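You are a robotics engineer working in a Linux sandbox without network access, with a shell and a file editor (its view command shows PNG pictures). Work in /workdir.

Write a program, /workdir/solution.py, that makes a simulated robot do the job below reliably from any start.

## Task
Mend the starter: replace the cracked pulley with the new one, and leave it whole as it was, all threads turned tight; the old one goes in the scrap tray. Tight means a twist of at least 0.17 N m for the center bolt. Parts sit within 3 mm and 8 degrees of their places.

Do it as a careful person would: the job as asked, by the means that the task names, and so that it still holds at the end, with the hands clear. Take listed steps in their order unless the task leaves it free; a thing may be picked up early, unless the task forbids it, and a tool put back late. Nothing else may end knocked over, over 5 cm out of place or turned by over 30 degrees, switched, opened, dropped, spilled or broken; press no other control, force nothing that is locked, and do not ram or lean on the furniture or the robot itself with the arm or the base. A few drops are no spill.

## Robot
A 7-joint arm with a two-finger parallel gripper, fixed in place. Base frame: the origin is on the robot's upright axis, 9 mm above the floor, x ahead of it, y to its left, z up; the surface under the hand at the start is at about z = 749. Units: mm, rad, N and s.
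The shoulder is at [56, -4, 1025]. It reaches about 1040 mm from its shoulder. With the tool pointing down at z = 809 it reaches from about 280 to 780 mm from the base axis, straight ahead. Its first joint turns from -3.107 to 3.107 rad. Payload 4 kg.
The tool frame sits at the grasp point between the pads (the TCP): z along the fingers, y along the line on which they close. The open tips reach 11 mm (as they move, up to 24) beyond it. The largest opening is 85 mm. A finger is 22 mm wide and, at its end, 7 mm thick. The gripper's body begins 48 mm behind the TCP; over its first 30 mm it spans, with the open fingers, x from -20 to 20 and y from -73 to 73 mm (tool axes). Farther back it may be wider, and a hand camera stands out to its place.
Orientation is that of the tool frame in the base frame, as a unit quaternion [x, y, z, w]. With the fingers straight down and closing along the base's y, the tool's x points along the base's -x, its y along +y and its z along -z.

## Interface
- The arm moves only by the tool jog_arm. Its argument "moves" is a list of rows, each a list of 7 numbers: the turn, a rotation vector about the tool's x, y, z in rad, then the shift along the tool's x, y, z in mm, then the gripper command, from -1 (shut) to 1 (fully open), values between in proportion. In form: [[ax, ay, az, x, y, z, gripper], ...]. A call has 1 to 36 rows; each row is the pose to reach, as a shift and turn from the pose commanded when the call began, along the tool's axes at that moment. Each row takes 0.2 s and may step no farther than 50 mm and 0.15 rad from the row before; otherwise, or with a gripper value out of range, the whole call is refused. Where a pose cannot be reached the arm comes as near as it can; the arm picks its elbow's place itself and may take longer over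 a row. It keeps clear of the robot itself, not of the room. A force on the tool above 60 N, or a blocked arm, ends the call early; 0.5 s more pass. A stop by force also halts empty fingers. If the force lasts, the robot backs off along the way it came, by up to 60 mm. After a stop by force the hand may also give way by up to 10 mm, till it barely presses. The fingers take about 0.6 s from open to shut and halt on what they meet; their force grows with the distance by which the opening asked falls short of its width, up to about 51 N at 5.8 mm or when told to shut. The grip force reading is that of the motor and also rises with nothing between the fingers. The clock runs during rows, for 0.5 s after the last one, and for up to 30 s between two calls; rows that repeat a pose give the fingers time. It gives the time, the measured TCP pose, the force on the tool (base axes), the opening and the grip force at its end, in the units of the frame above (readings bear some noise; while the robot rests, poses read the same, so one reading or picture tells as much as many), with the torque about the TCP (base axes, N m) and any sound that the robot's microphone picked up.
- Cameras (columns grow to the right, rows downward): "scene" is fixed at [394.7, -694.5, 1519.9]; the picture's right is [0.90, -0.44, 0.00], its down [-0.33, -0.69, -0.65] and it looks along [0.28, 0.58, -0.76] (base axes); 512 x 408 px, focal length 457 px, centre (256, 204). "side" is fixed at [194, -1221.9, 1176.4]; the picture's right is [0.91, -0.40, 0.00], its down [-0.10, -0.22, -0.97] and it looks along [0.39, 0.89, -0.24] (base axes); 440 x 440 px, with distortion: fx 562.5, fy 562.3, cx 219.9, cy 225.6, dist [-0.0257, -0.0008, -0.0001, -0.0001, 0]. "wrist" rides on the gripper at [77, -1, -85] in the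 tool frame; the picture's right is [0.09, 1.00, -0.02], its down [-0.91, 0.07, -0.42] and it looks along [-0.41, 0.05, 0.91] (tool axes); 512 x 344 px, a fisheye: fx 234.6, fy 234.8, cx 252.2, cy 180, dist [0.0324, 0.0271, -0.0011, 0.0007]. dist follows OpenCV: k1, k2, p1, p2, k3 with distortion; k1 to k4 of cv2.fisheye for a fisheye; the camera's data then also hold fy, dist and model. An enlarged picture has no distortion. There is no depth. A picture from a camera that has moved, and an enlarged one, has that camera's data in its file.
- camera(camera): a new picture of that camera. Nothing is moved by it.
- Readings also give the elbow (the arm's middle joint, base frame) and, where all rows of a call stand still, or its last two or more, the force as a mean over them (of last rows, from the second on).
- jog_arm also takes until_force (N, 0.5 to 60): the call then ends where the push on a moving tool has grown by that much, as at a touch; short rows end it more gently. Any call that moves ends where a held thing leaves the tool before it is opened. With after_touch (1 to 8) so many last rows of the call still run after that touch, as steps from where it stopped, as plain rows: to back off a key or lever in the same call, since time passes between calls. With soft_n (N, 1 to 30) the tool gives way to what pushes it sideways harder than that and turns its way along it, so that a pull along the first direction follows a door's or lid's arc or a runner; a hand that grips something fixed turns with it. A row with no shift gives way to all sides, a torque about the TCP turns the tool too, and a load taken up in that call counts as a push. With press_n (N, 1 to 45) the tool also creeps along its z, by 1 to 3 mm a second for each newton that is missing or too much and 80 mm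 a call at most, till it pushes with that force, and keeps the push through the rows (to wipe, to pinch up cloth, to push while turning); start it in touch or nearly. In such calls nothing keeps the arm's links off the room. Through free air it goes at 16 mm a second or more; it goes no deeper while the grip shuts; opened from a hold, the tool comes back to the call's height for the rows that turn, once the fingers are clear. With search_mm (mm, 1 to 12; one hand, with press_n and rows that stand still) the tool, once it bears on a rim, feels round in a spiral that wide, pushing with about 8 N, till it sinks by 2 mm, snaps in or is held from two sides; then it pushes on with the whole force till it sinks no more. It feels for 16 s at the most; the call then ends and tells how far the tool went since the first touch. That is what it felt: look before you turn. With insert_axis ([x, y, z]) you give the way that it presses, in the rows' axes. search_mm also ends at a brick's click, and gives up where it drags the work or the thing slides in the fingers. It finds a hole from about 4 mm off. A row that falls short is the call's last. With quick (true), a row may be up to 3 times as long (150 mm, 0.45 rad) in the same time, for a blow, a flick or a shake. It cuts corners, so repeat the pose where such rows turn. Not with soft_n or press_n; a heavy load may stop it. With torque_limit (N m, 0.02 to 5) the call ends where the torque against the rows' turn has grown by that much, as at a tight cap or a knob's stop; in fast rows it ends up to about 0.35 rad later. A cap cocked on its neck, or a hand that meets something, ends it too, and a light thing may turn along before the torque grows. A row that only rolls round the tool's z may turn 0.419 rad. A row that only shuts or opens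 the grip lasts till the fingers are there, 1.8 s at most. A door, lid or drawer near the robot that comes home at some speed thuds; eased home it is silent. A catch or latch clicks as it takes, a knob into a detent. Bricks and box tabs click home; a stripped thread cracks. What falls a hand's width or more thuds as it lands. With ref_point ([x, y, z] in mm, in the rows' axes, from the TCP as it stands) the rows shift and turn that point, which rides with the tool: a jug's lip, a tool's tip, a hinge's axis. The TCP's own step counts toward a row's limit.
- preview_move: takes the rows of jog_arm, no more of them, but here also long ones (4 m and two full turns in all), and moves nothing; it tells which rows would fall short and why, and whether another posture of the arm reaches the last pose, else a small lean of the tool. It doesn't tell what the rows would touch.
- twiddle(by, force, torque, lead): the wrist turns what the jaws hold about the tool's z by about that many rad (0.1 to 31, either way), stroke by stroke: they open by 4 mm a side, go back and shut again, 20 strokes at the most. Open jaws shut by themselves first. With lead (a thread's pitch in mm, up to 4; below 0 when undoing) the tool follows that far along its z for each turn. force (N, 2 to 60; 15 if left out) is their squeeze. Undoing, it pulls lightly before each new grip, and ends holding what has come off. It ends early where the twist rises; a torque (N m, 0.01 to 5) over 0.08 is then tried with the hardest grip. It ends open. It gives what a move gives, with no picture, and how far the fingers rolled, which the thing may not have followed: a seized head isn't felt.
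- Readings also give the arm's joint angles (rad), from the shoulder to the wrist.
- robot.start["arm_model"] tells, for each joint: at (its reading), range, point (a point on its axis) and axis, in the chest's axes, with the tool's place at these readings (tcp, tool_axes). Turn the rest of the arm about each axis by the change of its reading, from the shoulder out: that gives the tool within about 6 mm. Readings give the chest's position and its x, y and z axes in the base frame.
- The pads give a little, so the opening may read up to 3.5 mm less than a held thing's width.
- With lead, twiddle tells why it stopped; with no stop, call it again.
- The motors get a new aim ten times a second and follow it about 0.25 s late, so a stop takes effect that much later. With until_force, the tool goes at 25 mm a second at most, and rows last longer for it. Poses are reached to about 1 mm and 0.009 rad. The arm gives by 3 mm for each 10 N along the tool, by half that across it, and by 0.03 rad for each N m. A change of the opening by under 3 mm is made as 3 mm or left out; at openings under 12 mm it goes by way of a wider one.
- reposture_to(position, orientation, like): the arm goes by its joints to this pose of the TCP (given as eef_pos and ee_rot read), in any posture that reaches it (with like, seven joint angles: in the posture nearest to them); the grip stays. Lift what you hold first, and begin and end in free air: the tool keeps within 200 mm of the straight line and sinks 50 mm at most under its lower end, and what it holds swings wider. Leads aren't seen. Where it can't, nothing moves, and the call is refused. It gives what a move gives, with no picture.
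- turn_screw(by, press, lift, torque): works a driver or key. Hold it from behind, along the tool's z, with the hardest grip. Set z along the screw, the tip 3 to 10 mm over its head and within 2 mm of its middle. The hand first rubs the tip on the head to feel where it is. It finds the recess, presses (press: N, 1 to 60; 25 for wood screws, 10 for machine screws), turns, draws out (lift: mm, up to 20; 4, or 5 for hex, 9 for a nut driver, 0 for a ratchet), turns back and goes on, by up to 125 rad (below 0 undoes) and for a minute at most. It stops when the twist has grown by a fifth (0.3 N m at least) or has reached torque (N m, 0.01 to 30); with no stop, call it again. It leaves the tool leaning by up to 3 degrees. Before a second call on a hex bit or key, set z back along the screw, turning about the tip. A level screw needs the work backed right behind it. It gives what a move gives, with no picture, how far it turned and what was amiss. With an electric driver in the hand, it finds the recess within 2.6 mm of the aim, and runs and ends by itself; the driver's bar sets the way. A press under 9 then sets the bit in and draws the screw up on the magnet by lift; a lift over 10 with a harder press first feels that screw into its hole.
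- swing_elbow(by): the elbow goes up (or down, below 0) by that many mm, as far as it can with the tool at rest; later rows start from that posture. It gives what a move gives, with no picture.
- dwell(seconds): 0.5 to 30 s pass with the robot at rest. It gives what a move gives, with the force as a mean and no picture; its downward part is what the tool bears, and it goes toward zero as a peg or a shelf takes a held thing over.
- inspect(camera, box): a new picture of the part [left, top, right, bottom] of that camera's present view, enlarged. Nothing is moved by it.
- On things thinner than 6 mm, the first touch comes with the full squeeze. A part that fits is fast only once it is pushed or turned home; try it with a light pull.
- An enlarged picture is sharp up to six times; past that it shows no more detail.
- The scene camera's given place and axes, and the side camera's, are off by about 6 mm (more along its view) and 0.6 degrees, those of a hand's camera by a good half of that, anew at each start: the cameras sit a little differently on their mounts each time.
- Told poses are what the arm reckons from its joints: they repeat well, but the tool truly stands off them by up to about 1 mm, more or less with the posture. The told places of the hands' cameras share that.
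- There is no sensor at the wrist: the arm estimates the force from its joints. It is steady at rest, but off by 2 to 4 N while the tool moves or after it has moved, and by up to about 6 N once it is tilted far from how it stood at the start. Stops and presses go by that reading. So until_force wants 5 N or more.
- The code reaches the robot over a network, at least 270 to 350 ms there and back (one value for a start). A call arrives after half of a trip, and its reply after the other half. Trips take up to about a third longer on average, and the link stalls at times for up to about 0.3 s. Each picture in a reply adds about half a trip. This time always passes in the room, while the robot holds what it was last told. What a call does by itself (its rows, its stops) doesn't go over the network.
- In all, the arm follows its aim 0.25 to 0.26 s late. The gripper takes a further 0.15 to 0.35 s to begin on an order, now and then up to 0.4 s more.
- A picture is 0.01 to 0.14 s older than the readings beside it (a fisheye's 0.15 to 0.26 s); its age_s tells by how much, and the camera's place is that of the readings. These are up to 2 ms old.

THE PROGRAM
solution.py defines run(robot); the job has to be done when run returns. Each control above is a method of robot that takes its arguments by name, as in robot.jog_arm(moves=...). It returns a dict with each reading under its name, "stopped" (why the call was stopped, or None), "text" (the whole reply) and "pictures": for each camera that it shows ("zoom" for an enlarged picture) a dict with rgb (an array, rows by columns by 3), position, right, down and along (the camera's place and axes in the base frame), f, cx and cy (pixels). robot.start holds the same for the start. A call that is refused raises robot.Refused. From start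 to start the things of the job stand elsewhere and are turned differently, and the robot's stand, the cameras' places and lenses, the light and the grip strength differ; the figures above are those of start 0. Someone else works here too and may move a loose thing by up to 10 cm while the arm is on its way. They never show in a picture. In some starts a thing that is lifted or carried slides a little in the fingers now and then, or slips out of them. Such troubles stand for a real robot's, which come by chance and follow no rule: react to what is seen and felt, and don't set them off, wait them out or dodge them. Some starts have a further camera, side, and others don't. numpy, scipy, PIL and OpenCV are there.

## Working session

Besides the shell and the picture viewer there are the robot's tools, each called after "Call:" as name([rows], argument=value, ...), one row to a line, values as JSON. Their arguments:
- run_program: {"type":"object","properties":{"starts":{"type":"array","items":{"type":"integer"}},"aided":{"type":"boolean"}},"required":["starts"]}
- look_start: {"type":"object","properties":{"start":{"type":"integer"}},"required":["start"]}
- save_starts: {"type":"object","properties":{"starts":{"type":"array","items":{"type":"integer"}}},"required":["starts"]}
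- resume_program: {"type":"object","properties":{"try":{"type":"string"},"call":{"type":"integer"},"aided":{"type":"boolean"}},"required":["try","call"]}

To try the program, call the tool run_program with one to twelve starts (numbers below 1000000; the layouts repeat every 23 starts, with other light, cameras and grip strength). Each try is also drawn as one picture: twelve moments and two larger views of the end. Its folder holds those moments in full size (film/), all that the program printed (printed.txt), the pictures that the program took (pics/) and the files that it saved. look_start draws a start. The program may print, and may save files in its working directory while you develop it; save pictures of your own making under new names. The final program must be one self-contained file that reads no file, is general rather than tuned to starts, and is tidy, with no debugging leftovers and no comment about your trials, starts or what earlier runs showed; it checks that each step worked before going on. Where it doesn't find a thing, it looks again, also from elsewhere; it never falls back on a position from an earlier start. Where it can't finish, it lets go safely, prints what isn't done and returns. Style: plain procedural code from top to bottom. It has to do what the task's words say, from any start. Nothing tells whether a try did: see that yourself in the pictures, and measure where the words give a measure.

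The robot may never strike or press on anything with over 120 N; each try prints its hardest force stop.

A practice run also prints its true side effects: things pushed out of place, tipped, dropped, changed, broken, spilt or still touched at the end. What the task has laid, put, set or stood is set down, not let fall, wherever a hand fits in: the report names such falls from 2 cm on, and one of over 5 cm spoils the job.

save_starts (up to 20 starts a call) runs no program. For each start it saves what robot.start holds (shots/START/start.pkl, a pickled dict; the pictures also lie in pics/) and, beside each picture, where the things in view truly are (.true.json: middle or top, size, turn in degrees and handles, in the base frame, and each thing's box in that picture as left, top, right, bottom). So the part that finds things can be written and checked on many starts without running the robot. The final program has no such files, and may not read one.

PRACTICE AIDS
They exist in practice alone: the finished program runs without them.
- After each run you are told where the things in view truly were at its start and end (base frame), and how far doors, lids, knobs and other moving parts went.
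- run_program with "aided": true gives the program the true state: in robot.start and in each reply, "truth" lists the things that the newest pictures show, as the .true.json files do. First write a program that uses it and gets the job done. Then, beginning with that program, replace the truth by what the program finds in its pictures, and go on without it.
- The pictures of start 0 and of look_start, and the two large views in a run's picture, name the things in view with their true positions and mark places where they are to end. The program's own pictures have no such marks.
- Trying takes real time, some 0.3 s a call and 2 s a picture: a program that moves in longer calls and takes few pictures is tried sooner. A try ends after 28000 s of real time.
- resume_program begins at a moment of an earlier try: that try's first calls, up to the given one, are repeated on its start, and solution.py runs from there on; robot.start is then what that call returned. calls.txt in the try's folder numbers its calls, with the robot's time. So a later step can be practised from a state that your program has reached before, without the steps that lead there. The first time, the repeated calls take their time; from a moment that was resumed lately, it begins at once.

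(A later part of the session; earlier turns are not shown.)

```bash
cd /workdir; python3 dev/sum.py 015
```

```text
2 done :: cal4/2 h1.039 s1.069 b81.7 b85.0 b87.6 off |ret <384.1'stopped in row 10: the held thing left the tool; the commanded pose is now the measured one'] [625.7, -262.2,> SEARCH retainer #7ret=0.21 |ret |spr |old |new |fir L10 p0:0 |sec |spr |ret #34ret=0.46 #34slid b90.0 b86.5 b83.8 TIGHT b81.9 |old #39old=0.33 #39slid
3 done :: cal4/5 h0.987 s1.024 b77.7 b80.6 b83.4 off |ret |spr |old |new <502.6'stopped in row 9: the held thing left the tool; the commanded pose is now the measured one'] [459.4, -494.5, > SEARCH new pulley |new #21new=0.19 #21slid |fir L9 p0:9 p2:-0 |sec |spr |ret b84.7 b81.7 b79.2 TIGHT b77.9 |old
5 done :: cal4/5 h0.975 s1.037 b77.0 b79.7 b82.3 off |ret <352.9'stopped in row 5: the held thing left the tool; the commanded pose is now the measured one'] [648.9, 111.7, 8> SEARCH retainer |ret |spr |old |new L23 p0:10 p2:-0 |fir L9 p0:9 p2:-0 |sec |spr |ret <699.7'stopped in row 7: the held thing left the tool; the commanded pose is now the measured one'] [506.2, 406.3, 7> SEARCH retainer |ret b83.3 b80.1 b77.2 TIGHT b76.9 |old
7 done :: cal4/9 h1.078 s1.002 b85.0 b87.8 b90.6 b93.3 off |ret |spr |old |new(W0.0) SEARCH new pulley #18new=0.26 |new |fir |sec |spr |ret b94.4 b91.3 b88.8 b85.2 TIGHT b85.1 |old
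10 done :: cal4/6 h0.968 s0.994 b76.0 b78.5 b80.8 b83.4 off |ret |spr |old #17new=0.0 #18new=0.0 SEARCH new pulley #19new=0.0 |new |fir |sec L9 p0:9 p2:-0 |spr |ret b84.0 b80.7 b77.7 TIGHT b76.0 |old
11 done :: cal4/3 h1.031 s1.088 b81.1 b83.9 b86.8 off |ret L4 p0:4 |spr |old |new |fir |sec L12 p0:12 p2:2 p3.5:1 |spr L10 p0:0 |ret b87.4 b84.5 b81.1 TIGHT b81.2 |old
17 done :: cal4/5 h1.009 s1.034 b79.4 b81.9 b84.5 off |ret |spr |old |new L41 p0:16 p2:-1 |fir |sec |spr |ret b86.6 b83.5 b80.4 TIGHT b79.4 |old
20 done :: cal4/1 h0.961 s1.088 b75.5 b77.9 b80.6 off |ret |spr |old |new |fir |sec L9 p0:4 p2:-0 |spr |ret b82.6 b80.0 b77.5 TIGHT b75.7 |old
22 done :: cal4/2 h0.876 s0.906 b69.3 b71.6 b73.9 off |ret |spr |old |new |fir L-1 |sec L9 p0:8 p2:1 |spr |ret b75.6 b73.1 b71.1 TIGHT b69.4 |old
34 done :: cal4/3 h1.032 s1.084 b81.3 b83.9 b86.6 off |ret |spr |old |new |fir |sec |spr |ret b87.7 b84.5 b81.9 TIGHT b81.3 |old
35 done :: cal4/6 h0.941 s0.968 b73.8 b77.0 b79.4 off |ret #7ret=0.53 #7slid |spr |old |new |fir |sec L8 p0:-0 |spr |ret b79.9 b76.8 b74.1 TIGHT b73.8 |old
45 done :: cal4/3 h0.87 s0.904 b69.1 b71.4 b73.9 off |ret |spr |old |new |fir |sec |spr |ret b75.5 b72.8 b70.0 TIGHT b68.9 |old
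```

```bash
cd /workdir; ls; ls src dev; wc -l src/*.py; cat dev/build.sh; cat src/10_head.py src/20_cam.py src/30_fit.py
```

```text
dev
pics
runs
shots
solution.py
src
start0
dev:
a.png
aided.py
b.png
base.py
build.sh
c.png
collect.py
ed.py
held.py
kin.py
lib.py
logs.py
mont.py
ov.py
sum.py
t1.py
t10.py
t2.py
t3.py
t4.py
t5.py
t6.py
t7.py
t8.py
t9.py

src:
10_head.py
20_cam.py
30_fit.py
40_map.py
50_parts.py
60_motion.py
70_look.py
80_steps.py
90_run.py
   60 src/10_head.py
   43 src/20_cam.py
  194 src/30_fit.py
  107 src/40_map.py
   52 src/50_parts.py
  144 src/60_motion.py
   99 src/70_look.py
  333 src/80_steps.py
   52 src/90_run.py
 1084 total
#!/bin/bash
cd /workdir && cat src/*.py dev/logs.py > solution.py && python3 -c "import ast;ast.parse(open('solution.py').read())" && wc -l solution.py
"""Replace the cracked pulley of a recoil starter. Units: mm, rad, N, s."""
import cv2
import numpy as np
from scipy import fft, ndimage
from scipy.optimize import least_squares
from scipy.spatial.transform import Rotation

UP = np.array([0.0, 0.0, 1.0])
SHOULDER = np.array([60.0, 0.0, 1025.0])
SHORTEST_ARM, LONGEST_ARM = 290.0, 726.0  # from the shoulder to the wrist
HAND = 310.0  # from the wrist to the TCP
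ANY_YAW = np.arange(16) * np.pi / 8
LEANS = (0, 0.06, -0.06, 0.12, -0.12, 0.2, -0.2, 0.3, 0.4, 0.5)

# Levels of the usual starter above the bench. The one at hand is measured and they are scaled to it.
PULLEY_SEAT, RETAINER_SEAT, SPRING_SEAT, POST_TOP, RETAINER_TOP, BOLT_TOP = 25.0, 54.3, 55.0, 66.0, 68.6, 78.2
PULLEY_FACE = 15.6  # above its own underside
THREAD_PITCH = 1.25
TIGHT_TWIST = 0.3  # N m
PARTS = ("retainer", "spring", "first pawl", "second pawl", "old pulley", "new pulley", "tray")

S = {}


def wrap(angle, period=2 * np.pi):
    return (angle + period / 2) % period - period / 2


def turn(vector):
    return Rotation.from_rotvec(vector).as_matrix()


def turn_of(matrix):
    return Rotation.from_matrix(matrix).as_rotvec()


def heading(matrix):
    return np.arctan2(matrix[1, 0], matrix[0, 0])


def bearing(point):
    return np.arctan2(point[1] - SHOULDER[1], point[0] - SHOULDER[0])


def span(a, b):
    return np.hypot(a[0] - b[0], a[1] - b[1])


def at(point, z):
    return np.array([point[0], point[1], z], float)


def toward(angle):
    return np.array([np.cos(angle), np.sin(angle), 0.0])


def downward(yaw, lean=0.0):
    """Tool axes with the fingers down and the hand camera toward yaw."""
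    return turn(UP * yaw) @ turn([0, -lean, 0]) @ np.diag([1.0, -1.0, -1.0])


# ---------------------------------------------------------------- cameras

def view_of(picture):
    """A picture with its camera's data in the form that the rest works with."""
    axes = np.array([picture["right"], picture["down"], picture["along"]], float).T
    return {"rgb": np.asarray(picture["rgb"], np.uint8), "eye": np.array(picture["position"], float),
            "axes": turn(turn_of(axes)), "f": np.array([picture["f"], picture.get("fy", picture["f"])]),
            "c": np.array([picture["cx"], picture["cy"]]) - 0.5,
            "dist": picture.get("dist"), "model": picture.get("model")}


def project(view, points):
    local = (np.asarray(points, float) - view["eye"]) @ view["axes"]
    flat, depth = local[..., :2], local[..., 2:]
    if view["model"] == "fisheye":
        radius = np.linalg.norm(flat, axis=-1, keepdims=True) + 1e-9
        angle = np.arctan2(radius, depth)
        flat = flat / radius * angle * np.polyval([*view["dist"][::-1], 1], angle ** 2)
    else:
        flat = flat / np.maximum(depth, 1e-3)
        if view["model"]:
            square = np.minimum((flat ** 2).sum(-1, keepdims=True), 1)
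            flat = flat * (1 + view["dist"][0] * square + view["dist"][1] * square ** 2)
    return view["c"] + view["f"] * flat


def sample(image, pixels, border=cv2.BORDER_CONSTANT):
    return cv2.remap(image, pixels.astype(np.float32), None, cv2.INTER_LINEAR, borderMode=border)


def inside(view, pixels, margin=2):
    height, width = view["rgb"].shape[:2]
    return ((pixels >= margin) & (pixels <= [width - 1 - margin, height - 1 - margin])).all(-1)


def level_grid(centre, half, step):
    """Points of a level square round centre, indexed [along y, along x]."""
    count = int(round(half / step))
    offsets = np.arange(-count, count + 1) * float(step)
    x, y = np.meshgrid(offsets, offsets)
    return np.dstack([x, y, 0 * x]) + centre


# ---------------------------------------------------------------- fitting outlines to pictures
# An outline has one row per point: x, y, z, the level outward normal, and when it shows
# (0 always, 1 on a wall that faces the camera, -1 on one that faces away).

def arc(radius, z, centre=(0, 0), shows=0, hole=False, start=0.0, end=2 * np.pi):
    count = int(np.clip(radius * (end - start) / 0.8, 12, 160))
    angle = start + (np.arange(count) + 0.5) * (end - start) / count
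    normal = np.c_[np.cos(angle), np.sin(angle)]
    return np.c_[centre + radius * normal, np.full(count, z), -normal if hole else normal,
                 np.full(count, shows)]


def edge(first, last, z, shows=0):
    """A straight edge with the material on its left."""
    along = np.subtract(last, first, dtype=float)
    count = int(np.clip(np.hypot(*along) / 0.8, 10, 60))
    share = np.linspace(0.1, 0.9, count)[:, None]
    normal = np.array([along[1], -along[0]]) / np.hypot(*along)
    return np.c_[first + share * along, np.full(count, z), np.tile(normal, (count, 1)),
                 np.full(count, shows)]


def tip_length(opening):
    """How far the finger tips reach beyond the TCP."""
    return np.sqrt(57.2 ** 2 - (opening / 2 - 4.9) ** 2) - 32.8


def behind_hand(view, points):
    if "hand" not in view:
        return np.zeros(points.shape[:-1], bool)
    place, axes, opening = view["hand"]
    eye, local = (view["eye"] - place) @ axes, (points - place) @ axes
    hidden = np.zeros(points.shape[:-1], bool)
    for x in (20.0, 11.5, 5.0, 0.0, -5.0, -11.5):
        share = np.clip((eye[0] - x) / np.maximum(eye[0] - local[..., 0], 1e-3), 0, 1)
        passing = eye + share[..., None] * (local - eye)
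        above = tip_length(opening) - passing[..., 2]
        aside = np.abs(passing[..., 1]) - opening / 2
        pad = (np.abs(passing[..., 0]) < 12) & (above > -1) & (aside > -0.4)
        links = (np.abs(passing[..., 0]) < 20.5) & (above > 38) & ((aside > -1) | (above > 50))
        hidden |= (pad | links) & (aside < 9 + 0.6 * above)
    if view.get("load"):
        share = (tip_length(opening) + 10 - eye[2]) / np.maximum(local[..., 2:] - eye[2], 1e-3)
        hidden |= np.linalg.norm((eye + share * (local - eye))[..., :2], axis=-1) < view["load"] + 6
    return hidden


def draw(view, outline, place, axes):
    """Pixels of an outline, their normals in pixels per mm, and which of them show."""
    points = outline[:, :3] @ axes.T + place
    normals = outline[:, 3:5] @ axes[:, :2].T
    pixels = project(view, points)
    along = project(view, points + 0.1 * np.cross(axes[:, 2], normals)) - pixels
    across = np.c_[along[:, 1], -along[:, 0]] / (np.linalg.norm(along, axis=1, keepdims=True) + 1e-9)
    scale = view["f"][0] / np.maximum((points - view["eye"]) @ view["axes"][:, 2], 20)
    facing = ((view["eye"] - points) * normals).sum(1)
    shown = (facing * outline[:, 5] >= 0) & inside(view, pixels, 3) & ~behind_hand(view, points)
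    return pixels, across * scale[:, None], shown


def nearest_edges(view, pixels, normals, reach):
    """For each pixel the offset (mm) along its normal to the likeliest edge, and its contrast."""
    if "smooth" not in view:
        view["smooth"] = cv2.GaussianBlur(view["rgb"].astype(np.float32), (0, 0), 1.0)
    pixel = 1 / np.median(np.linalg.norm(normals, axis=1))
    reach = max(reach, 2 * pixel)
    step = max(0.6 * pixel, 0.06)
    offsets = np.arange(-int(reach / step) - 3, int(reach / step) + 4) * step
    lines = pixels[:, None] + offsets[:, None] * normals[:, None]
    sideways = np.c_[normals[:, 1], -normals[:, 0]][:, None] * 2.5 * step
    profile = np.mean([sample(view["smooth"], lines + k * sideways, cv2.BORDER_REPLICATE)
                       for k in (-1, 0, 1)], axis=0)
    change = profile[:, 2:] - profile[:, :-2]
    grey = change.mean(2, keepdims=True)
    slope = np.sqrt(grey[..., 0] ** 2 + 2 * ((change - grey) ** 2).sum(2))
    before, peak, after = slope[:, :-2], slope[:, 1:-1], slope[:, 2:]
    contrast = peak / (profile[:, 2:-2].mean(2) + 25)
    merit = contrast / (contrast + 0.08) * np.exp(-0.5 * (offsets[2:-2] / reach) ** 2)
    best = np.arange(len(pixels)), np.argmax(merit * (peak >= before) * (peak >= after), axis=1)
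    bend = np.minimum(before[best] - 2 * peak[best] + after[best], -1e-6)
    fine = np.clip(0.5 * (before[best] - after[best]) / bend, -0.5, 0.5)
    return offsets[2:-2][best[1]] + fine * step, contrast[best]


def snap(views, drawing, spread, reaches):
    """The values, near zero within spread, that lay drawing(view, values) on the pictures' edges.

    Also gives the share of the outline's visible points that then lie on an edge.
    """
    spread = np.array(spread, float)
    values, support = np.zeros(len(spread)), 0.0
    for reach in reaches:
        matches, shown_count = [], 0
        for view in views:
            pixels, normals, shown = drawing(view, values)
            offset, contrast = nearest_edges(view, pixels, normals, reach)
            used = shown & (contrast > 0.02)
            shown_count += shown.sum()
            matches.append((view, used, (pixels + offset[:, None] * normals)[used],
                            (normals / (normals ** 2).sum(1, keepdims=True))[used]))
        if sum(match[1].sum() for match in matches) < 12:
            return values, 0.0

        def gaps(scaled):
            return np.concatenate([((drawing(view, scaled * spread)[0][used] - found) * per_pixel).sum(1)
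                                   for view, used, found, per_pixel in matches])

        scaled, slack = values / spread, reach / 5
        gap = gaps(scaled)
        slopes = np.array([(gaps(scaled + 1e-3 * unit) - gap) / 1e-3 for unit in np.eye(len(spread))]).T
        change = np.zeros(len(spread))
        for _ in range(8):
            weighted = slopes.T / (slack ** 2 + (gap + slopes @ change) ** 2) / 10
            change = np.linalg.solve(weighted @ slopes + np.eye(len(spread)), -weighted @ gap - scaled)
        values = (scaled + change) * spread
        support = (np.abs(gap + slopes @ change) < 0.45 * reach).sum() / shown_count
    return values, support


def corrected(view, error):
    """A view of the hand camera, shifted and turned in the tool's axes by error."""
    axes = view["hand"][1]
    return dict(view, eye=view["eye"] + axes @ error[:3], axes=turn(axes @ error[3:]) @ view["axes"])


def edge_directions(view, grid):
    """The edges on a level grid as complex numbers: twice their normal's angle, and up to 1 long."""
    pixels = project(view, grid)
    stride = np.median(np.linalg.norm(np.diff(pixels, axis=0), axis=2))
    image = cv2.GaussianBlur(view["rgb"].astype(np.float32), (0, 0), max(0.8, 0.4 * stride))
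    image = cv2.GaussianBlur(np.log(sample(image, pixels, cv2.BORDER_REPLICATE) + 25), (0, 0), 0.9)
    image += 1.5 * (image - image.mean(2, keepdims=True))
    field = ((np.gradient(image, axis=1) + 1j * np.gradient(image, axis=0)) ** 2).mean(2)
    field = field / (np.abs(field) + 0.025 ** 2) * (inside(view, pixels) & ~behind_hand(view, grid))
    return ndimage.gaussian_filter(field, 0.7).astype(np.complex64)


def candidates(view, part, centre, half, depth, count):
    """The likeliest level poses of a part within half of centre and within depth of its height."""
    face = part["face"]
    step = max((half + part["radius"]) / 170, part["radius"] / 60, 0.25)
    grid = level_grid(centre + UP * face[0, 2], half + 1.2 * part["radius"] + 2, step)
    fineness = 1.5 * step / part["radius"]
    levels = round(depth / (view["eye"][2] - grid[0, 0, 2]) / fineness)
    scales = 1 + fineness * np.arange(-levels, levels + 1)
    size = cv2.getOptimalDFTSize(len(grid))
    spectrum = fft.fft2(edge_directions(view, grid), (size, size))
    best, yaws = np.zeros((2, len(scales), *grid.shape[:2]))
    for level, scale in enumerate(scales):
        for yaw in np.arange(0, part["period"] + 1e-6, 1.5 * fineness):
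            points = (face[:, 0] + 1j * face[:, 1]) * np.exp(1j * yaw) * scale / step
            pattern = np.zeros((size, size), np.complex64)
            np.add.at(pattern, (np.rint(points.imag).astype(int), np.rint(points.real).astype(int)),
                      ((face[:, 3] + 1j * face[:, 4]) * np.exp(1j * yaw)) ** 2 / len(face))
            score = fft.ifft2(spectrum * fft.fft2(pattern).conj()).real[:len(grid), :len(grid)]
            yaws[level][score > best[level]] = yaw
            best[level] = np.maximum(best[level], score)
    best[:, np.linalg.norm(grid[..., :2] - centre[:2], axis=2) > half] = 0
    found = []
    while len(found) < count and best.max() > 0.1:
        level, row, column = np.unravel_index(np.argmax(best), best.shape)
        place = view["eye"] + (grid[row, column] - view["eye"]) / scales[level] - UP * face[0, 2]
        found.append((place, turn(UP * yaws[level, row, column])))
        near = np.linalg.norm(grid - grid[row, column], axis=2) < 0.2 * part["radius"] + 0.05 * half
        best[max(level - 2, 0):level + 3, near] = 0
    return found


def fit_pose(views, part, place, axes, spread, frame=np.eye(3)):
    """The part's pose that suits the pictures, and its support.

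    It may differ from the given one by about spread: three shifts and three turns in the axes of frame.
    """
    lever = axes @ part.get("grip", UP)

    def posed(values):
        change = turn(frame @ values[3:])
        return place + lever - change @ lever + frame @ values[:3], change @ axes

    first = max(min(spread[0], part["radius"] / 10), 1.2)
    last = max(part.get("blur", 0.7), 2 * np.linalg.norm(place - views[0]["eye"]) / views[0]["f"][0])
    values, support = snap(views, lambda view, values: draw(view, part["outline"], *posed(values)),
                           spread, np.maximum([first, first, 0.6 * first, 0.3 * first, 0], last))
    return *posed(values), support


def has_colour(view, part, place, axes):
    if part["colour"] not in view:
        add_colours(view)
    points = part["patches"] @ axes.T + place
    pixels = project(view, points)
    shown = inside(view, pixels) & ~behind_hand(view, points)
    return shown.any() and sample(view[part["colour"]], pixels[None])[0][shown].mean() > 0.5
```

```bash
cd /workdir; cat src/40_map.py src/50_parts.py src/60_motion.py src/70_look.py
```

```text
# ---------------------------------------------------------------- the bench by its colours

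def ramp(value, low, high):
    return np.clip((value - low) / (high - low), 0, 1).astype(np.float32)


def add_colours(view):
    """Gives the view, for each colour that matters, a picture of how much each pixel has of it."""
    hue, purity, light = cv2.split(cv2.cvtColor(view["rgb"].astype(np.float32) / 255, cv2.COLOR_RGB2HSV))
    hue, usual = wrap(hue, 360), np.percentile(light, 60)
    view["yellow"] = ramp(abs(hue - 48), 24, 16) * ramp(purity, 0.3, 0.5) * ramp(light / usual, 0.4, 0.7)
    view["brass"] = np.maximum(ramp(abs(hue - 48), 26, 18) * ramp(purity, 0.4, 0.55), ramp(light, 0.75, 0.9))
    view["orange"] = ramp(abs(hue - 20), 22, 16) * ramp(purity, 0.45, 0.6)
    view["red"] = ramp(abs(hue + 2), 28, 22) * ramp(purity, 0.4, 0.55) * ramp(light / usual, 0.25, 0.45)
    view["white"] = ramp(purity, 0.42, 0.3) * ramp(light, min(usual, 0.4), min(1.4 * usual, 0.65))
    view["dark"] = ramp(light / usual, 0.8, 0.45)
    view["dull"] = ramp(purity, 0.8, 0.6)
    view["not yellow"] = 1 - view["yellow"]
    return view


def ring_score(views, rings, grid, sizes):
    """How well the rings (colour, radius, height) round each point of grid show their colours."""
    step, scores = grid[0, 1, 0] - grid[0, 0, 0], np.ones((len(sizes), *grid.shape[:2]))
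    for colour, radius, height in rings:
        coloured, seen = 0.0, 0.3
        for view in views:
            pixels = project(view, grid + UP * height)
            shown = inside(view, pixels).astype(np.float32)
            coloured, seen = coloured + sample(view[colour], pixels) * shown, seen + shown
        for score, size in zip(scores, sizes):
            kernel = np.linalg.norm(level_grid(np.zeros(3), radius * size + step, step), axis=2)
            kernel = ramp(abs(kernel - radius * size), step, 0)
            score *= cv2.filter2D(coloured, -1, kernel) / cv2.filter2D(seen, -1, kernel)
    return scores.max(0) * (np.linalg.norm(grid[..., :2] - SHOULDER[:2], axis=2) < 860)


def best_places(score, grid, count):
    score, found = score.copy(), []
    for _ in range(count):
        cell = np.unravel_index(np.argmax(score), score.shape)
        found.append((score[cell], grid[cell]))
        score[np.linalg.norm(grid - grid[cell], axis=2) < 90] = 0
    return found


def spot_starter(views):
    """A score, the point of the bench under the starter and its size: brass in black on yellow."""
    rings = [("brass", 33, 55), ("dark", 66, 30), ("yellow", 90, 3), ("not yellow", 145, 0)]
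    found = []
    for z in range(520, 940, 15):
        grid = level_grid(at(SHOULDER, z), 850, 10)[:, 80:]
        found += best_places(ring_score(views, rings, grid, (0.92, 1.04)), grid, 1)
    rough, found = max(found, key=lambda entry: entry[0])[1], []
    for rise in range(-20, 21, 4):
        grid = level_grid(rough + UP * rise, 200, 4)
        for size in (0.86, 0.91, 0.96, 1.01, 1.06, 1.11):
            found.append((*best_places(ring_score(views, rings, grid, [size]), grid, 1)[0], size))
    return max(found, key=lambda entry: entry[0])


def bare_bench(view):
    """Which pixels show the bench top itself: even, and of the hue that it has round the starter."""
    levels = np.log(cv2.GaussianBlur(view["rgb"].astype(np.float32), (0, 0), 1.0) + 8)
    light = levels.mean(2)
    tint = np.dstack([levels[..., 2] - levels[..., 0], 2 * (levels[..., 1] - light), light])
    pixels = project(view, level_grid(S["starter"], 300, 15))
    samples = sample(tint, pixels)[inside(view, pixels)]
    if len(samples) < 200:
        return np.zeros_like(light)
    alike = np.abs(samples[:, None] - samples[::5]) @ [1, 1, 0.2] < 0.12
    unlike = tint - np.median(samples[alike[:, np.argmax(alike.sum(0))]], axis=0)
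    uneven = cv2.morphologyEx(light, cv2.MORPH_GRADIENT, np.ones((3, 3)))
    bare = ((np.hypot(unlike[..., 0], unlike[..., 1]) < 0.17) & (unlike[..., 2] > -0.7)
            & (unlike[..., 2] < 0.45) & (uneven < 0.11))
    labels, _ = ndimage.label(ndimage.binary_opening(bare, iterations=2))
    bare = (labels > 0) & (np.bincount(labels.ravel())[labels] > 500)
    return ndimage.binary_erosion(bare, iterations=1 if "hand" in view else 6).astype(np.float32)


def map_bench():
    """Notes how far each point of the bench is from anything at all, and from anything tall.

    A thing can be no higher than the lowest ray that passes over its foot and meets bare bench.
    """
    grid = level_grid(S["starter"], 700, 5)
    heights, standing = np.zeros(grid.shape[:2]), np.ones(grid.shape[:2], bool)
    masks = [bare_bench(view) for view in S["survey"]]
    for height in range(5, 300, 10):
        for view, mask in zip(S["survey"], masks):
            standing &= sample(mask, project(view, grid + UP * height)) < 0.5
        heights[standing] = height + 5
    tall = heights > 65
    flat_things = [(S[name]["place"], S[name]["radius"]) for name in ("new pulley", "tray") if "place" in S[name]]
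    for place, radius in flat_things + [(S["starter"], 138 * S["size"])]:
        tall &= heights > 4.5 * (radius + 35 - np.linalg.norm(grid[..., :2] - place[:2], axis=2))
    S["grid"], S["to anything"] = grid, 5 * ndimage.distance_transform_edt(heights == 0)
    S["to tall"] = 5 * (ndimage.distance_transform_edt(~tall) - ndimage.distance_transform_edt(tall))
    log_map(heights, tall)


def room_at(points):
    """How far these points are, along the bench, from anything tall."""
    cells = (np.reshape(points, (-1, 3)) - S["grid"][0, 0])[:, 1::-1].T / 5
    return ndimage.map_coordinates(S["to tall"], cells, order=1, mode="nearest")


# ---------------------------------------------------------------- the parts
# A part's origin is the middle of its underside. Its face is the level piece of its outline that a search
# looks for, period the turn after which it looks the same, grip the point for the finger tips, width what
# they hold there, play how much wider they open, and grip_yaws the ways the hand may stand to it.

def describe(name, face, more, colour, patches, period, **rest):
    face = np.vstack(face)
    S.setdefault(name, {"name": name}).update(
        face=face, outline=np.vstack([face, *more]), radius=np.hypot(face[:, 0], face[:, 1]).max(),
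        colour=colour, patches=patches[:, :3], period=period, **rest)


def describe_parts():
    """The shapes of the parts, for a starter s times as wide and h times as high as the usual one."""
    s, h = S["size"], S["height"]
    describe("retainer", [arc(42.5 * s, 1.5 * h, shows=-1), arc(42.5 * s, 0.3 * h, shows=1)], [],
             "brass", arc(38 * s, 1.8 * h), 0,
             grip=UP * (1.8 * h + 2), width=35.6 * s, play=14, grip_yaws=ANY_YAW)
    describe("spring", [arc(10.35 * s, 8.8 * h, shows=-1), arc(8.3 * s, 8.8 * h, shows=-1, hole=True)],
             [arc(10.35 * s, 2.2 * h, shows=1), arc(8.3 * s, 2.2 * h, shows=1, hole=True)],
             "dull", arc(9.4 * s, 10 * h), 0, blur=1.0,
             grip=UP * 2.5, width=21.5 * s, play=12, grip_yaws=ANY_YAW)
    pegs, face = [(0, 32 * s), (0, -32 * s)], PULLEY_FACE * h
    for name, colour in (("old pulley", "dull"), ("new pulley", "white")):
        describe(name, [arc(58 * s, face)] + [arc(5.6 * s, face, peg, hole=True) for peg in pegs],
                 [arc(8.1 * s, 29.6 * h, hole=True)], colour, arc(51 * s, face), np.pi,
                 grip=UP * (face + 3.5), width=29 * s, play=11, grip_yaws=ANY_YAW)
    corners = np.array([(4.25, -10.5), (4.25, 17.3), (-4.25, 21.6), (-4.25, -10.5)]) * s
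    top, foot = ([arc(6.15 * s, z, (0, -15 * s), shows, start=2.4, end=7.0)]
                 + [edge(corners[k], corners[k + 1], z, shows) for k in range(3)]
                 for z, shows in ((10.5 * h, -1), (0, 1)))
    for name in ("first pawl", "second pawl"):
        describe(name, top + [arc(3.2 * s, 10.5 * h, (0, -15 * s), hole=True)], foot,
                 "orange", edge((0, -12 * s), (0, 20 * s), 10.5 * h), 2 * np.pi,
                 grip=np.array([0, 4 * s, 5.2 * h]), width=8.5 * s, play=6, grip_yaws=[-np.pi / 2, np.pi / 2])
    describe("empty housing", [arc(42 * s, 0)], [], "dull", arc(26 * s, 0), 0)
    corners = np.array([(1, -1), (1, 1), (-1, 1), (-1, -1)]) * 77.2 * s
    describe("tray", [edge(corners[k - 1], corners[k], 21 * h) for k in range(4)], [],
             "red", arc(72 * s, 15 * h), np.pi / 2)


def pawl_seat(pulley, side):
    """Place and axes of a pawl on one of the pulley's two pins."""
    axes = pulley["axes"] @ turn(UP * np.pi * side)
    return pulley["place"] + axes @ [35 * S["size"], 2.35 * S["size"], PULLEY_FACE * S["height"]], axes


def above_bench(height):
    """The z of a level of the starter, given as on the usual one."""
    return S["starter"][2] + height * S["height"]


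# ---------------------------------------------------------------- moving the hand

def note(reply):
    """Keeps a reply's readings. Until something better is known, the hand's aim is where it stands."""
    S["reply"] = reply
    S["tool"] = np.array(reply["eef_pos"], float), Rotation.from_quat(reply["ee_rot"]).as_matrix()
    S["place"], S["axes"] = S["tool"]
    S["roll offset"] = wrap(reply["joint angles"][6] - heading(S["axes"]) + bearing(S["place"]))
    log_reply(reply)


def follow(poses, **options):
    """Leads the tool through these poses, one to a row. Tells whether it got to the last."""
    for first in range(0, len(poses), 20):
        rows = [[*turn_of(S["axes"].T @ axes), *(place - S["place"]) @ S["axes"], S["opening"] / 42.5 - 1]
                for place, axes in poses[first:first + 20]]
        note(S["robot"].jog_arm(moves=np.array(rows).tolist(), **options))
        place, axes = poses[first + len(rows) - 1]
        if S["reply"]["stopped"] or np.linalg.norm(S["place"] - place) > 4 or "press_n" in options:
            return False
        S["place"] = place + 0.25 * (S["place"] - place)
        S["axes"] = axes @ turn(0.25 * turn_of(axes.T @ S["axes"]))
    return True


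def slide(shift, step, **options):
    count = int(np.ceil(np.linalg.norm(shift) / step + 1e-6))
    return follow([(S["place"] + shift * (k + 1) / count, S["axes"]) for k in range(count)], **options)


def set_fingers(opening):
    S["opening"] = float(np.clip(opening, 0, 85))
    follow([(S["place"], S["axes"])])


def press_down(force, rows, **options):
    follow([(S["place"], S["axes"])] * rows, press_n=force, insert_axis=(-UP @ S["axes"]).tolist(), **options)


def overreach(place, axes):
    """By how much the wrist would be too far from the shoulder, or too near."""
    distance = np.linalg.norm(place - HAND * axes[:, 2] - SHOULDER)
    return max(distance - LONGEST_ARM, SHORTEST_ARM - distance, 0.0)


def roll_of(place, axes):
    """About the angle of the arm's last joint in this pose."""
    return wrap(heading(axes) - bearing(place) + S["roll offset"])


def awkwardness(place, axes):
    """Next to nothing for a pose within reach that leaves room round the fingers, camera and wrist."""
    room = room_at([place, place + axes @ [60, 0, -100], place - 200 * axes[:, 2]]) - [75, 68, 50]
    roll = abs(roll_of(place, axes))
    return (5 * overreach(place, axes) + (max(45 - room.min(), 0) / 12) ** 2
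            + 0.1 * roll ** 2 + 2000 * max(roll - 2.75, 0) ** 2)


def way_to(place, axes, count, floor=None, bulge=0.0, twist=0.0):
    """Poses from the hand's aim to this one, bowed sideways by bulge and no lower than floor(place)."""
    first_yaw = bearing(S["place"]) + roll_of(S["place"], S["axes"]) - S["roll offset"]
    last_yaw = bearing(place) + roll_of(place, axes) - S["roll offset"]
    upright = turn(-UP * first_yaw) @ S["axes"]
    leaning = turn_of(upright.T @ turn(-UP * last_yaw) @ axes)
    line = place - S["place"]
    sideways = np.cross(UP, line) / max(np.hypot(*line[:2]), 1)
    poses = []
    for share in np.arange(1, count + 1) / count:
        share -= 0.5 * np.sin(2 * np.pi * share) / (2 * np.pi)
        point = S["place"] + line * share + sideways * bulge * np.sin(np.pi * share)
        yaw = first_yaw + (last_yaw - first_yaw) * share + twist * np.sin(np.pi * share)
        poses.append((at(point, max(point[2], floor(point))) if floor else point,
                      turn(UP * yaw) @ upright @ turn(leaning * share)))
    return poses


def move(place, axes, pace=40, **way):
    for count in (2, 3, 4, 6, 8, 11, 15, 19, 25, 32, 39, 49, 59, 79, 119):
        poses = way_to(place, axes, count, **way)
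        pairs = zip([(S["place"], S["axes"])] + poses, poses)
        if all(np.linalg.norm(b[0] - a[0]) < pace and np.linalg.norm(turn_of(a[1].T @ b[1])) < 0.135
               for a, b in pairs):
            break
    return follow(poses + poses[-1:])


def detour(place, axes):
    """The bulge and twist of the way to this pose that keeps best clear of tall things."""
    def cost(way):
        poses = way_to(place, axes, 12, **way)
        return np.mean([awkwardness(*pose) for pose in poses]) + abs(way["bulge"]) / 80 + abs(way["twist"])

    straight = {"bulge": 0, "twist": 0}
    if cost(straight) < 1:
        return straight
    return min(({"bulge": bulge, "twist": twist} for bulge in range(-240, 241, 30)
                for twist in (0, -0.7, 0.7, -1.4, 1.4)), key=cost)


def travel(place, axes):
    """Takes the hand to a pose, over the top of the starter and round tall things. Tells whether it got there."""
    def floor(point):
        return above_bench(BOLT_TOP) + 48 + S["load"] / 2 - 45 * ramp(span(point, S["starter"]), 110, 200)

    if span(place, S["place"]) > 15 or abs(wrap(heading(axes) - heading(S["axes"]))) > 0.1:
        if S["place"][2] < floor(S["place"]) - 3:
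            move(at(S["place"], floor(S["place"])), S["axes"])
        over = at(place, max(place[2], floor(place)))
        if not move(over, axes, floor=floor, **detour(over, axes)) and span(over, S["place"]) > 15:
            return False
    return (np.linalg.norm(place - S["place"]) < 0.5 and np.allclose(axes, S["axes"], atol=0.005)
            or move(place, axes, pace=20))


def easiest(point, offset, yaws):
    """The best pose that has point at offset in the tool's frame, with the hand at one of yaws."""
    options = []
    for lean in LEANS:
        for yaw in yaws:
            axes = downward(yaw, lean)
            place = point - downward(yaw) @ offset
            change = abs(roll_of(place, axes) - roll_of(S["place"], S["axes"]))
            options.append((awkwardness(place, axes) + 10 * abs(lean) + 0.5 * change, place, axes))
    return min(options, key=lambda option: option[0])[1:]


def feel_height(point, margin, yaws):
    """The z at which the shut fingers meet what lies within margin of point's height."""
    S["opening"] = 0.0
    axes = easiest(point, [0, 0, tip_length(0) + margin], yaws)[1]
    if not travel(point + UP * margin - axes[:, 2] * tip_length(0), axes):
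        raise RuntimeError("the arm was held up on its way")
    if slide(-UP * (2 * margin + 6), 2, until_force=5):
        raise RuntimeError("nothing was felt where a surface should be")
    for _ in range(4):
        before = S["tool"][0][2]
        press_down(7, 5)
        if before - S["tool"][0][2] < 0.8:
            break
    place, axes = S["tool"]
    slide(UP * 10, 5)
    return place[2] + axes[2, 2] * tip_length(0) - abs(axes[2, 0]) * 8


# ---------------------------------------------------------------- looking

def hand_view(picture):
    view = dict(view_of(picture), hand=(*S["tool"], S["reply"]["opening"]), load=S["load"])
    return corrected(view, S["camera error"])


def closeup(centre, radius):
    """An enlarged picture by the hand camera of a level circle."""
    place, axes = S["tool"]
    lens = dict(S["lens"], eye=place + axes @ S["lens"]["eye"], axes=axes @ S["lens"]["axes"])
    pixels = project(lens, [centre + radius * toward(angle) for angle in ANY_YAW])
    size = np.array(lens["rgb"].shape[1::-1])
    low = np.clip(pixels.min(0), 0, size - 40)
    reply = S["robot"].inspect(camera="wrist", box=[int(v) for v in (*low, *np.clip(pixels.max(0), low + 40, size))])
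    log_view(reply, hand_view(reply["pictures"]["zoom"]))
    return hand_view(reply["pictures"]["zoom"])


def see(part, centre, half, depth=0):
    """Looks for the part round centre from where the hand is, and notes its pose if it shows.

    It may lie up to depth higher or lower. Without a depth it is taken to lie level at the centre's height.
    """
    view = closeup(centre + UP * part["face"][0, 2], part["radius"] + half + 3)
    twins = [S[name] for name in PARTS if "place" in S[name] and S[name] is not part
             and S[name]["radius"] == part["radius"]]
    tilt = 0.1 if part.get("astray") else 1e-4
    spread = [5, 5, depth / 2 + (1 if part["radius"] > 30 else 0.01), tilt, tilt, 0.1]
    fits = [fit_pose([view], part, place, axes, spread)
            for place, axes in candidates(view, part, centre, half, depth, 3 if half < 40 else 10)
            if has_colour(view, part, place, axes) and all(span(place, twin["place"]) > 8 for twin in twins)]
    place, axes, support = max(fits, key=lambda fit: fit[2], default=(centre, np.eye(3), 0))
    log_fit("see", view, part, place, axes, support, (centre, half, depth))
    if support > 0.55:
        part.update(place=place, axes=axes, view=view)
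    return support > 0.55


def look_at(part, centre, half, depth=0, turned=0.0):
    """Takes the hand camera over centre and looks for the part there."""
    height = max(part["face"][0, 2] + 60, 1.3 * (part["radius"] + half) - 20)
    if span(centre, S["starter"]) < 180:
        height = max(height, above_bench(BOLT_TOP) + 35 + S["load"] / 2 - centre[2])
    if not S["load"]:
        S["opening"] = 85.0 if part["radius"] + half > 40 else max(S["opening"], 40.0)
    yaws = heading(S["axes"]) + (turned * np.array([0.6, 1, -0.6, -1]) if turned else ANY_YAW)
    travel(*easiest(centre, [55, 0, height], yaws))
    return see(part, centre, half, depth)


def measure_astray(part):
    """Takes the full pose of a part that may lie on anything from two views. Tells whether they agree."""
    if not look_at(part, part["place"], 20, 18):
        return False
    slide(45 * toward(heading(S["axes"])), 15)
    views = [part["view"], closeup(part["place"] + UP * part["face"][0, 2], part["radius"] + 15)]
    ray = (views[0]["eye"] - part["place"]) / (views[0]["eye"] - part["place"])[2]
    place, axes, support = max((fit_pose(views, part, part["place"] + ray * rise, part["axes"], [3, 3, 5, 0.1, 0.1, 0.1])
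                                for rise in (0, -4, 4, -8, 8)), key=lambda fit: fit[2])
    log_fit("stereo", views[1], part, place, axes, support, None)
    if support > 0.55:
        part.update(place=place, axes=turn(UP * heading(axes)) if axes[2, 2] > np.cos(1.5 / part["radius"]) else axes)
    return support > 0.55


def find(part):
    """Measures the part where it was last known to be, and searches wider if it has gone from there."""
    last = part["place"]
    if not part.get("astray") and (look_at(part, last, 10) or look_at(part, last, 10, turned=1.2)):
        return
    part["astray"] = True
    log("SEARCH", part["name"])
    around = [last + 130 * toward(bearing(last) + angle) for angle in (np.pi, 1.7, -1.7)]
    for centre, half in [(last, 50)] + [(place, 115) for place in [last, last, *around, S["starter"]]]:
        if look_at(part, at(centre, above_bench(28)), half, 32, turned=1.0) and measure_astray(part):
            return
    raise RuntimeError(f"the {part['name']} is nowhere to be seen")


def see_in_hand(part):
    """Measures how the part sits in the fingers. Tells whether it could be made out."""
    tool, frame = S["tool"]
    place, axes = tool + frame @ part["held"][0], frame @ part["held"][1]
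    views = [dict(closeup(place + UP * part["face"][0, 2], part["radius"] + 10), load=0)]
    spin = 0.02 if part["period"] == np.pi else 0.002
    best = still = fit_pose(views, part, place, axes, [0.8, 0.5, part["radius"] / 100, 0.003, 0.005, spin], frame)
    log_fit("held", views[0], part, *still, (place, axes))
    log("shift", (still[0] - place) @ frame, turn_of(still[1] @ axes.T) @ frame * 57.3)
    for shift in (0, -3, 3, -6, 6):
        slid = fit_pose(views, part, place + frame[:, 0] * shift, axes, [3, 0.5, 2.5, 0.005, 0.06, 3 * spin], frame)
        if slid[2] > max(best[2], still[2] + 0.25):
            best = slid
            log_fit("slid", views[0], part, *slid, None)
    if best[2] > 0.45 and np.linalg.norm(best[0] - place) > 1.2 * part.get("blur", 0):
        part["held"] = (best[0] - tool) @ frame, frame.T @ best[1]
    return best[2] > 0.45
```

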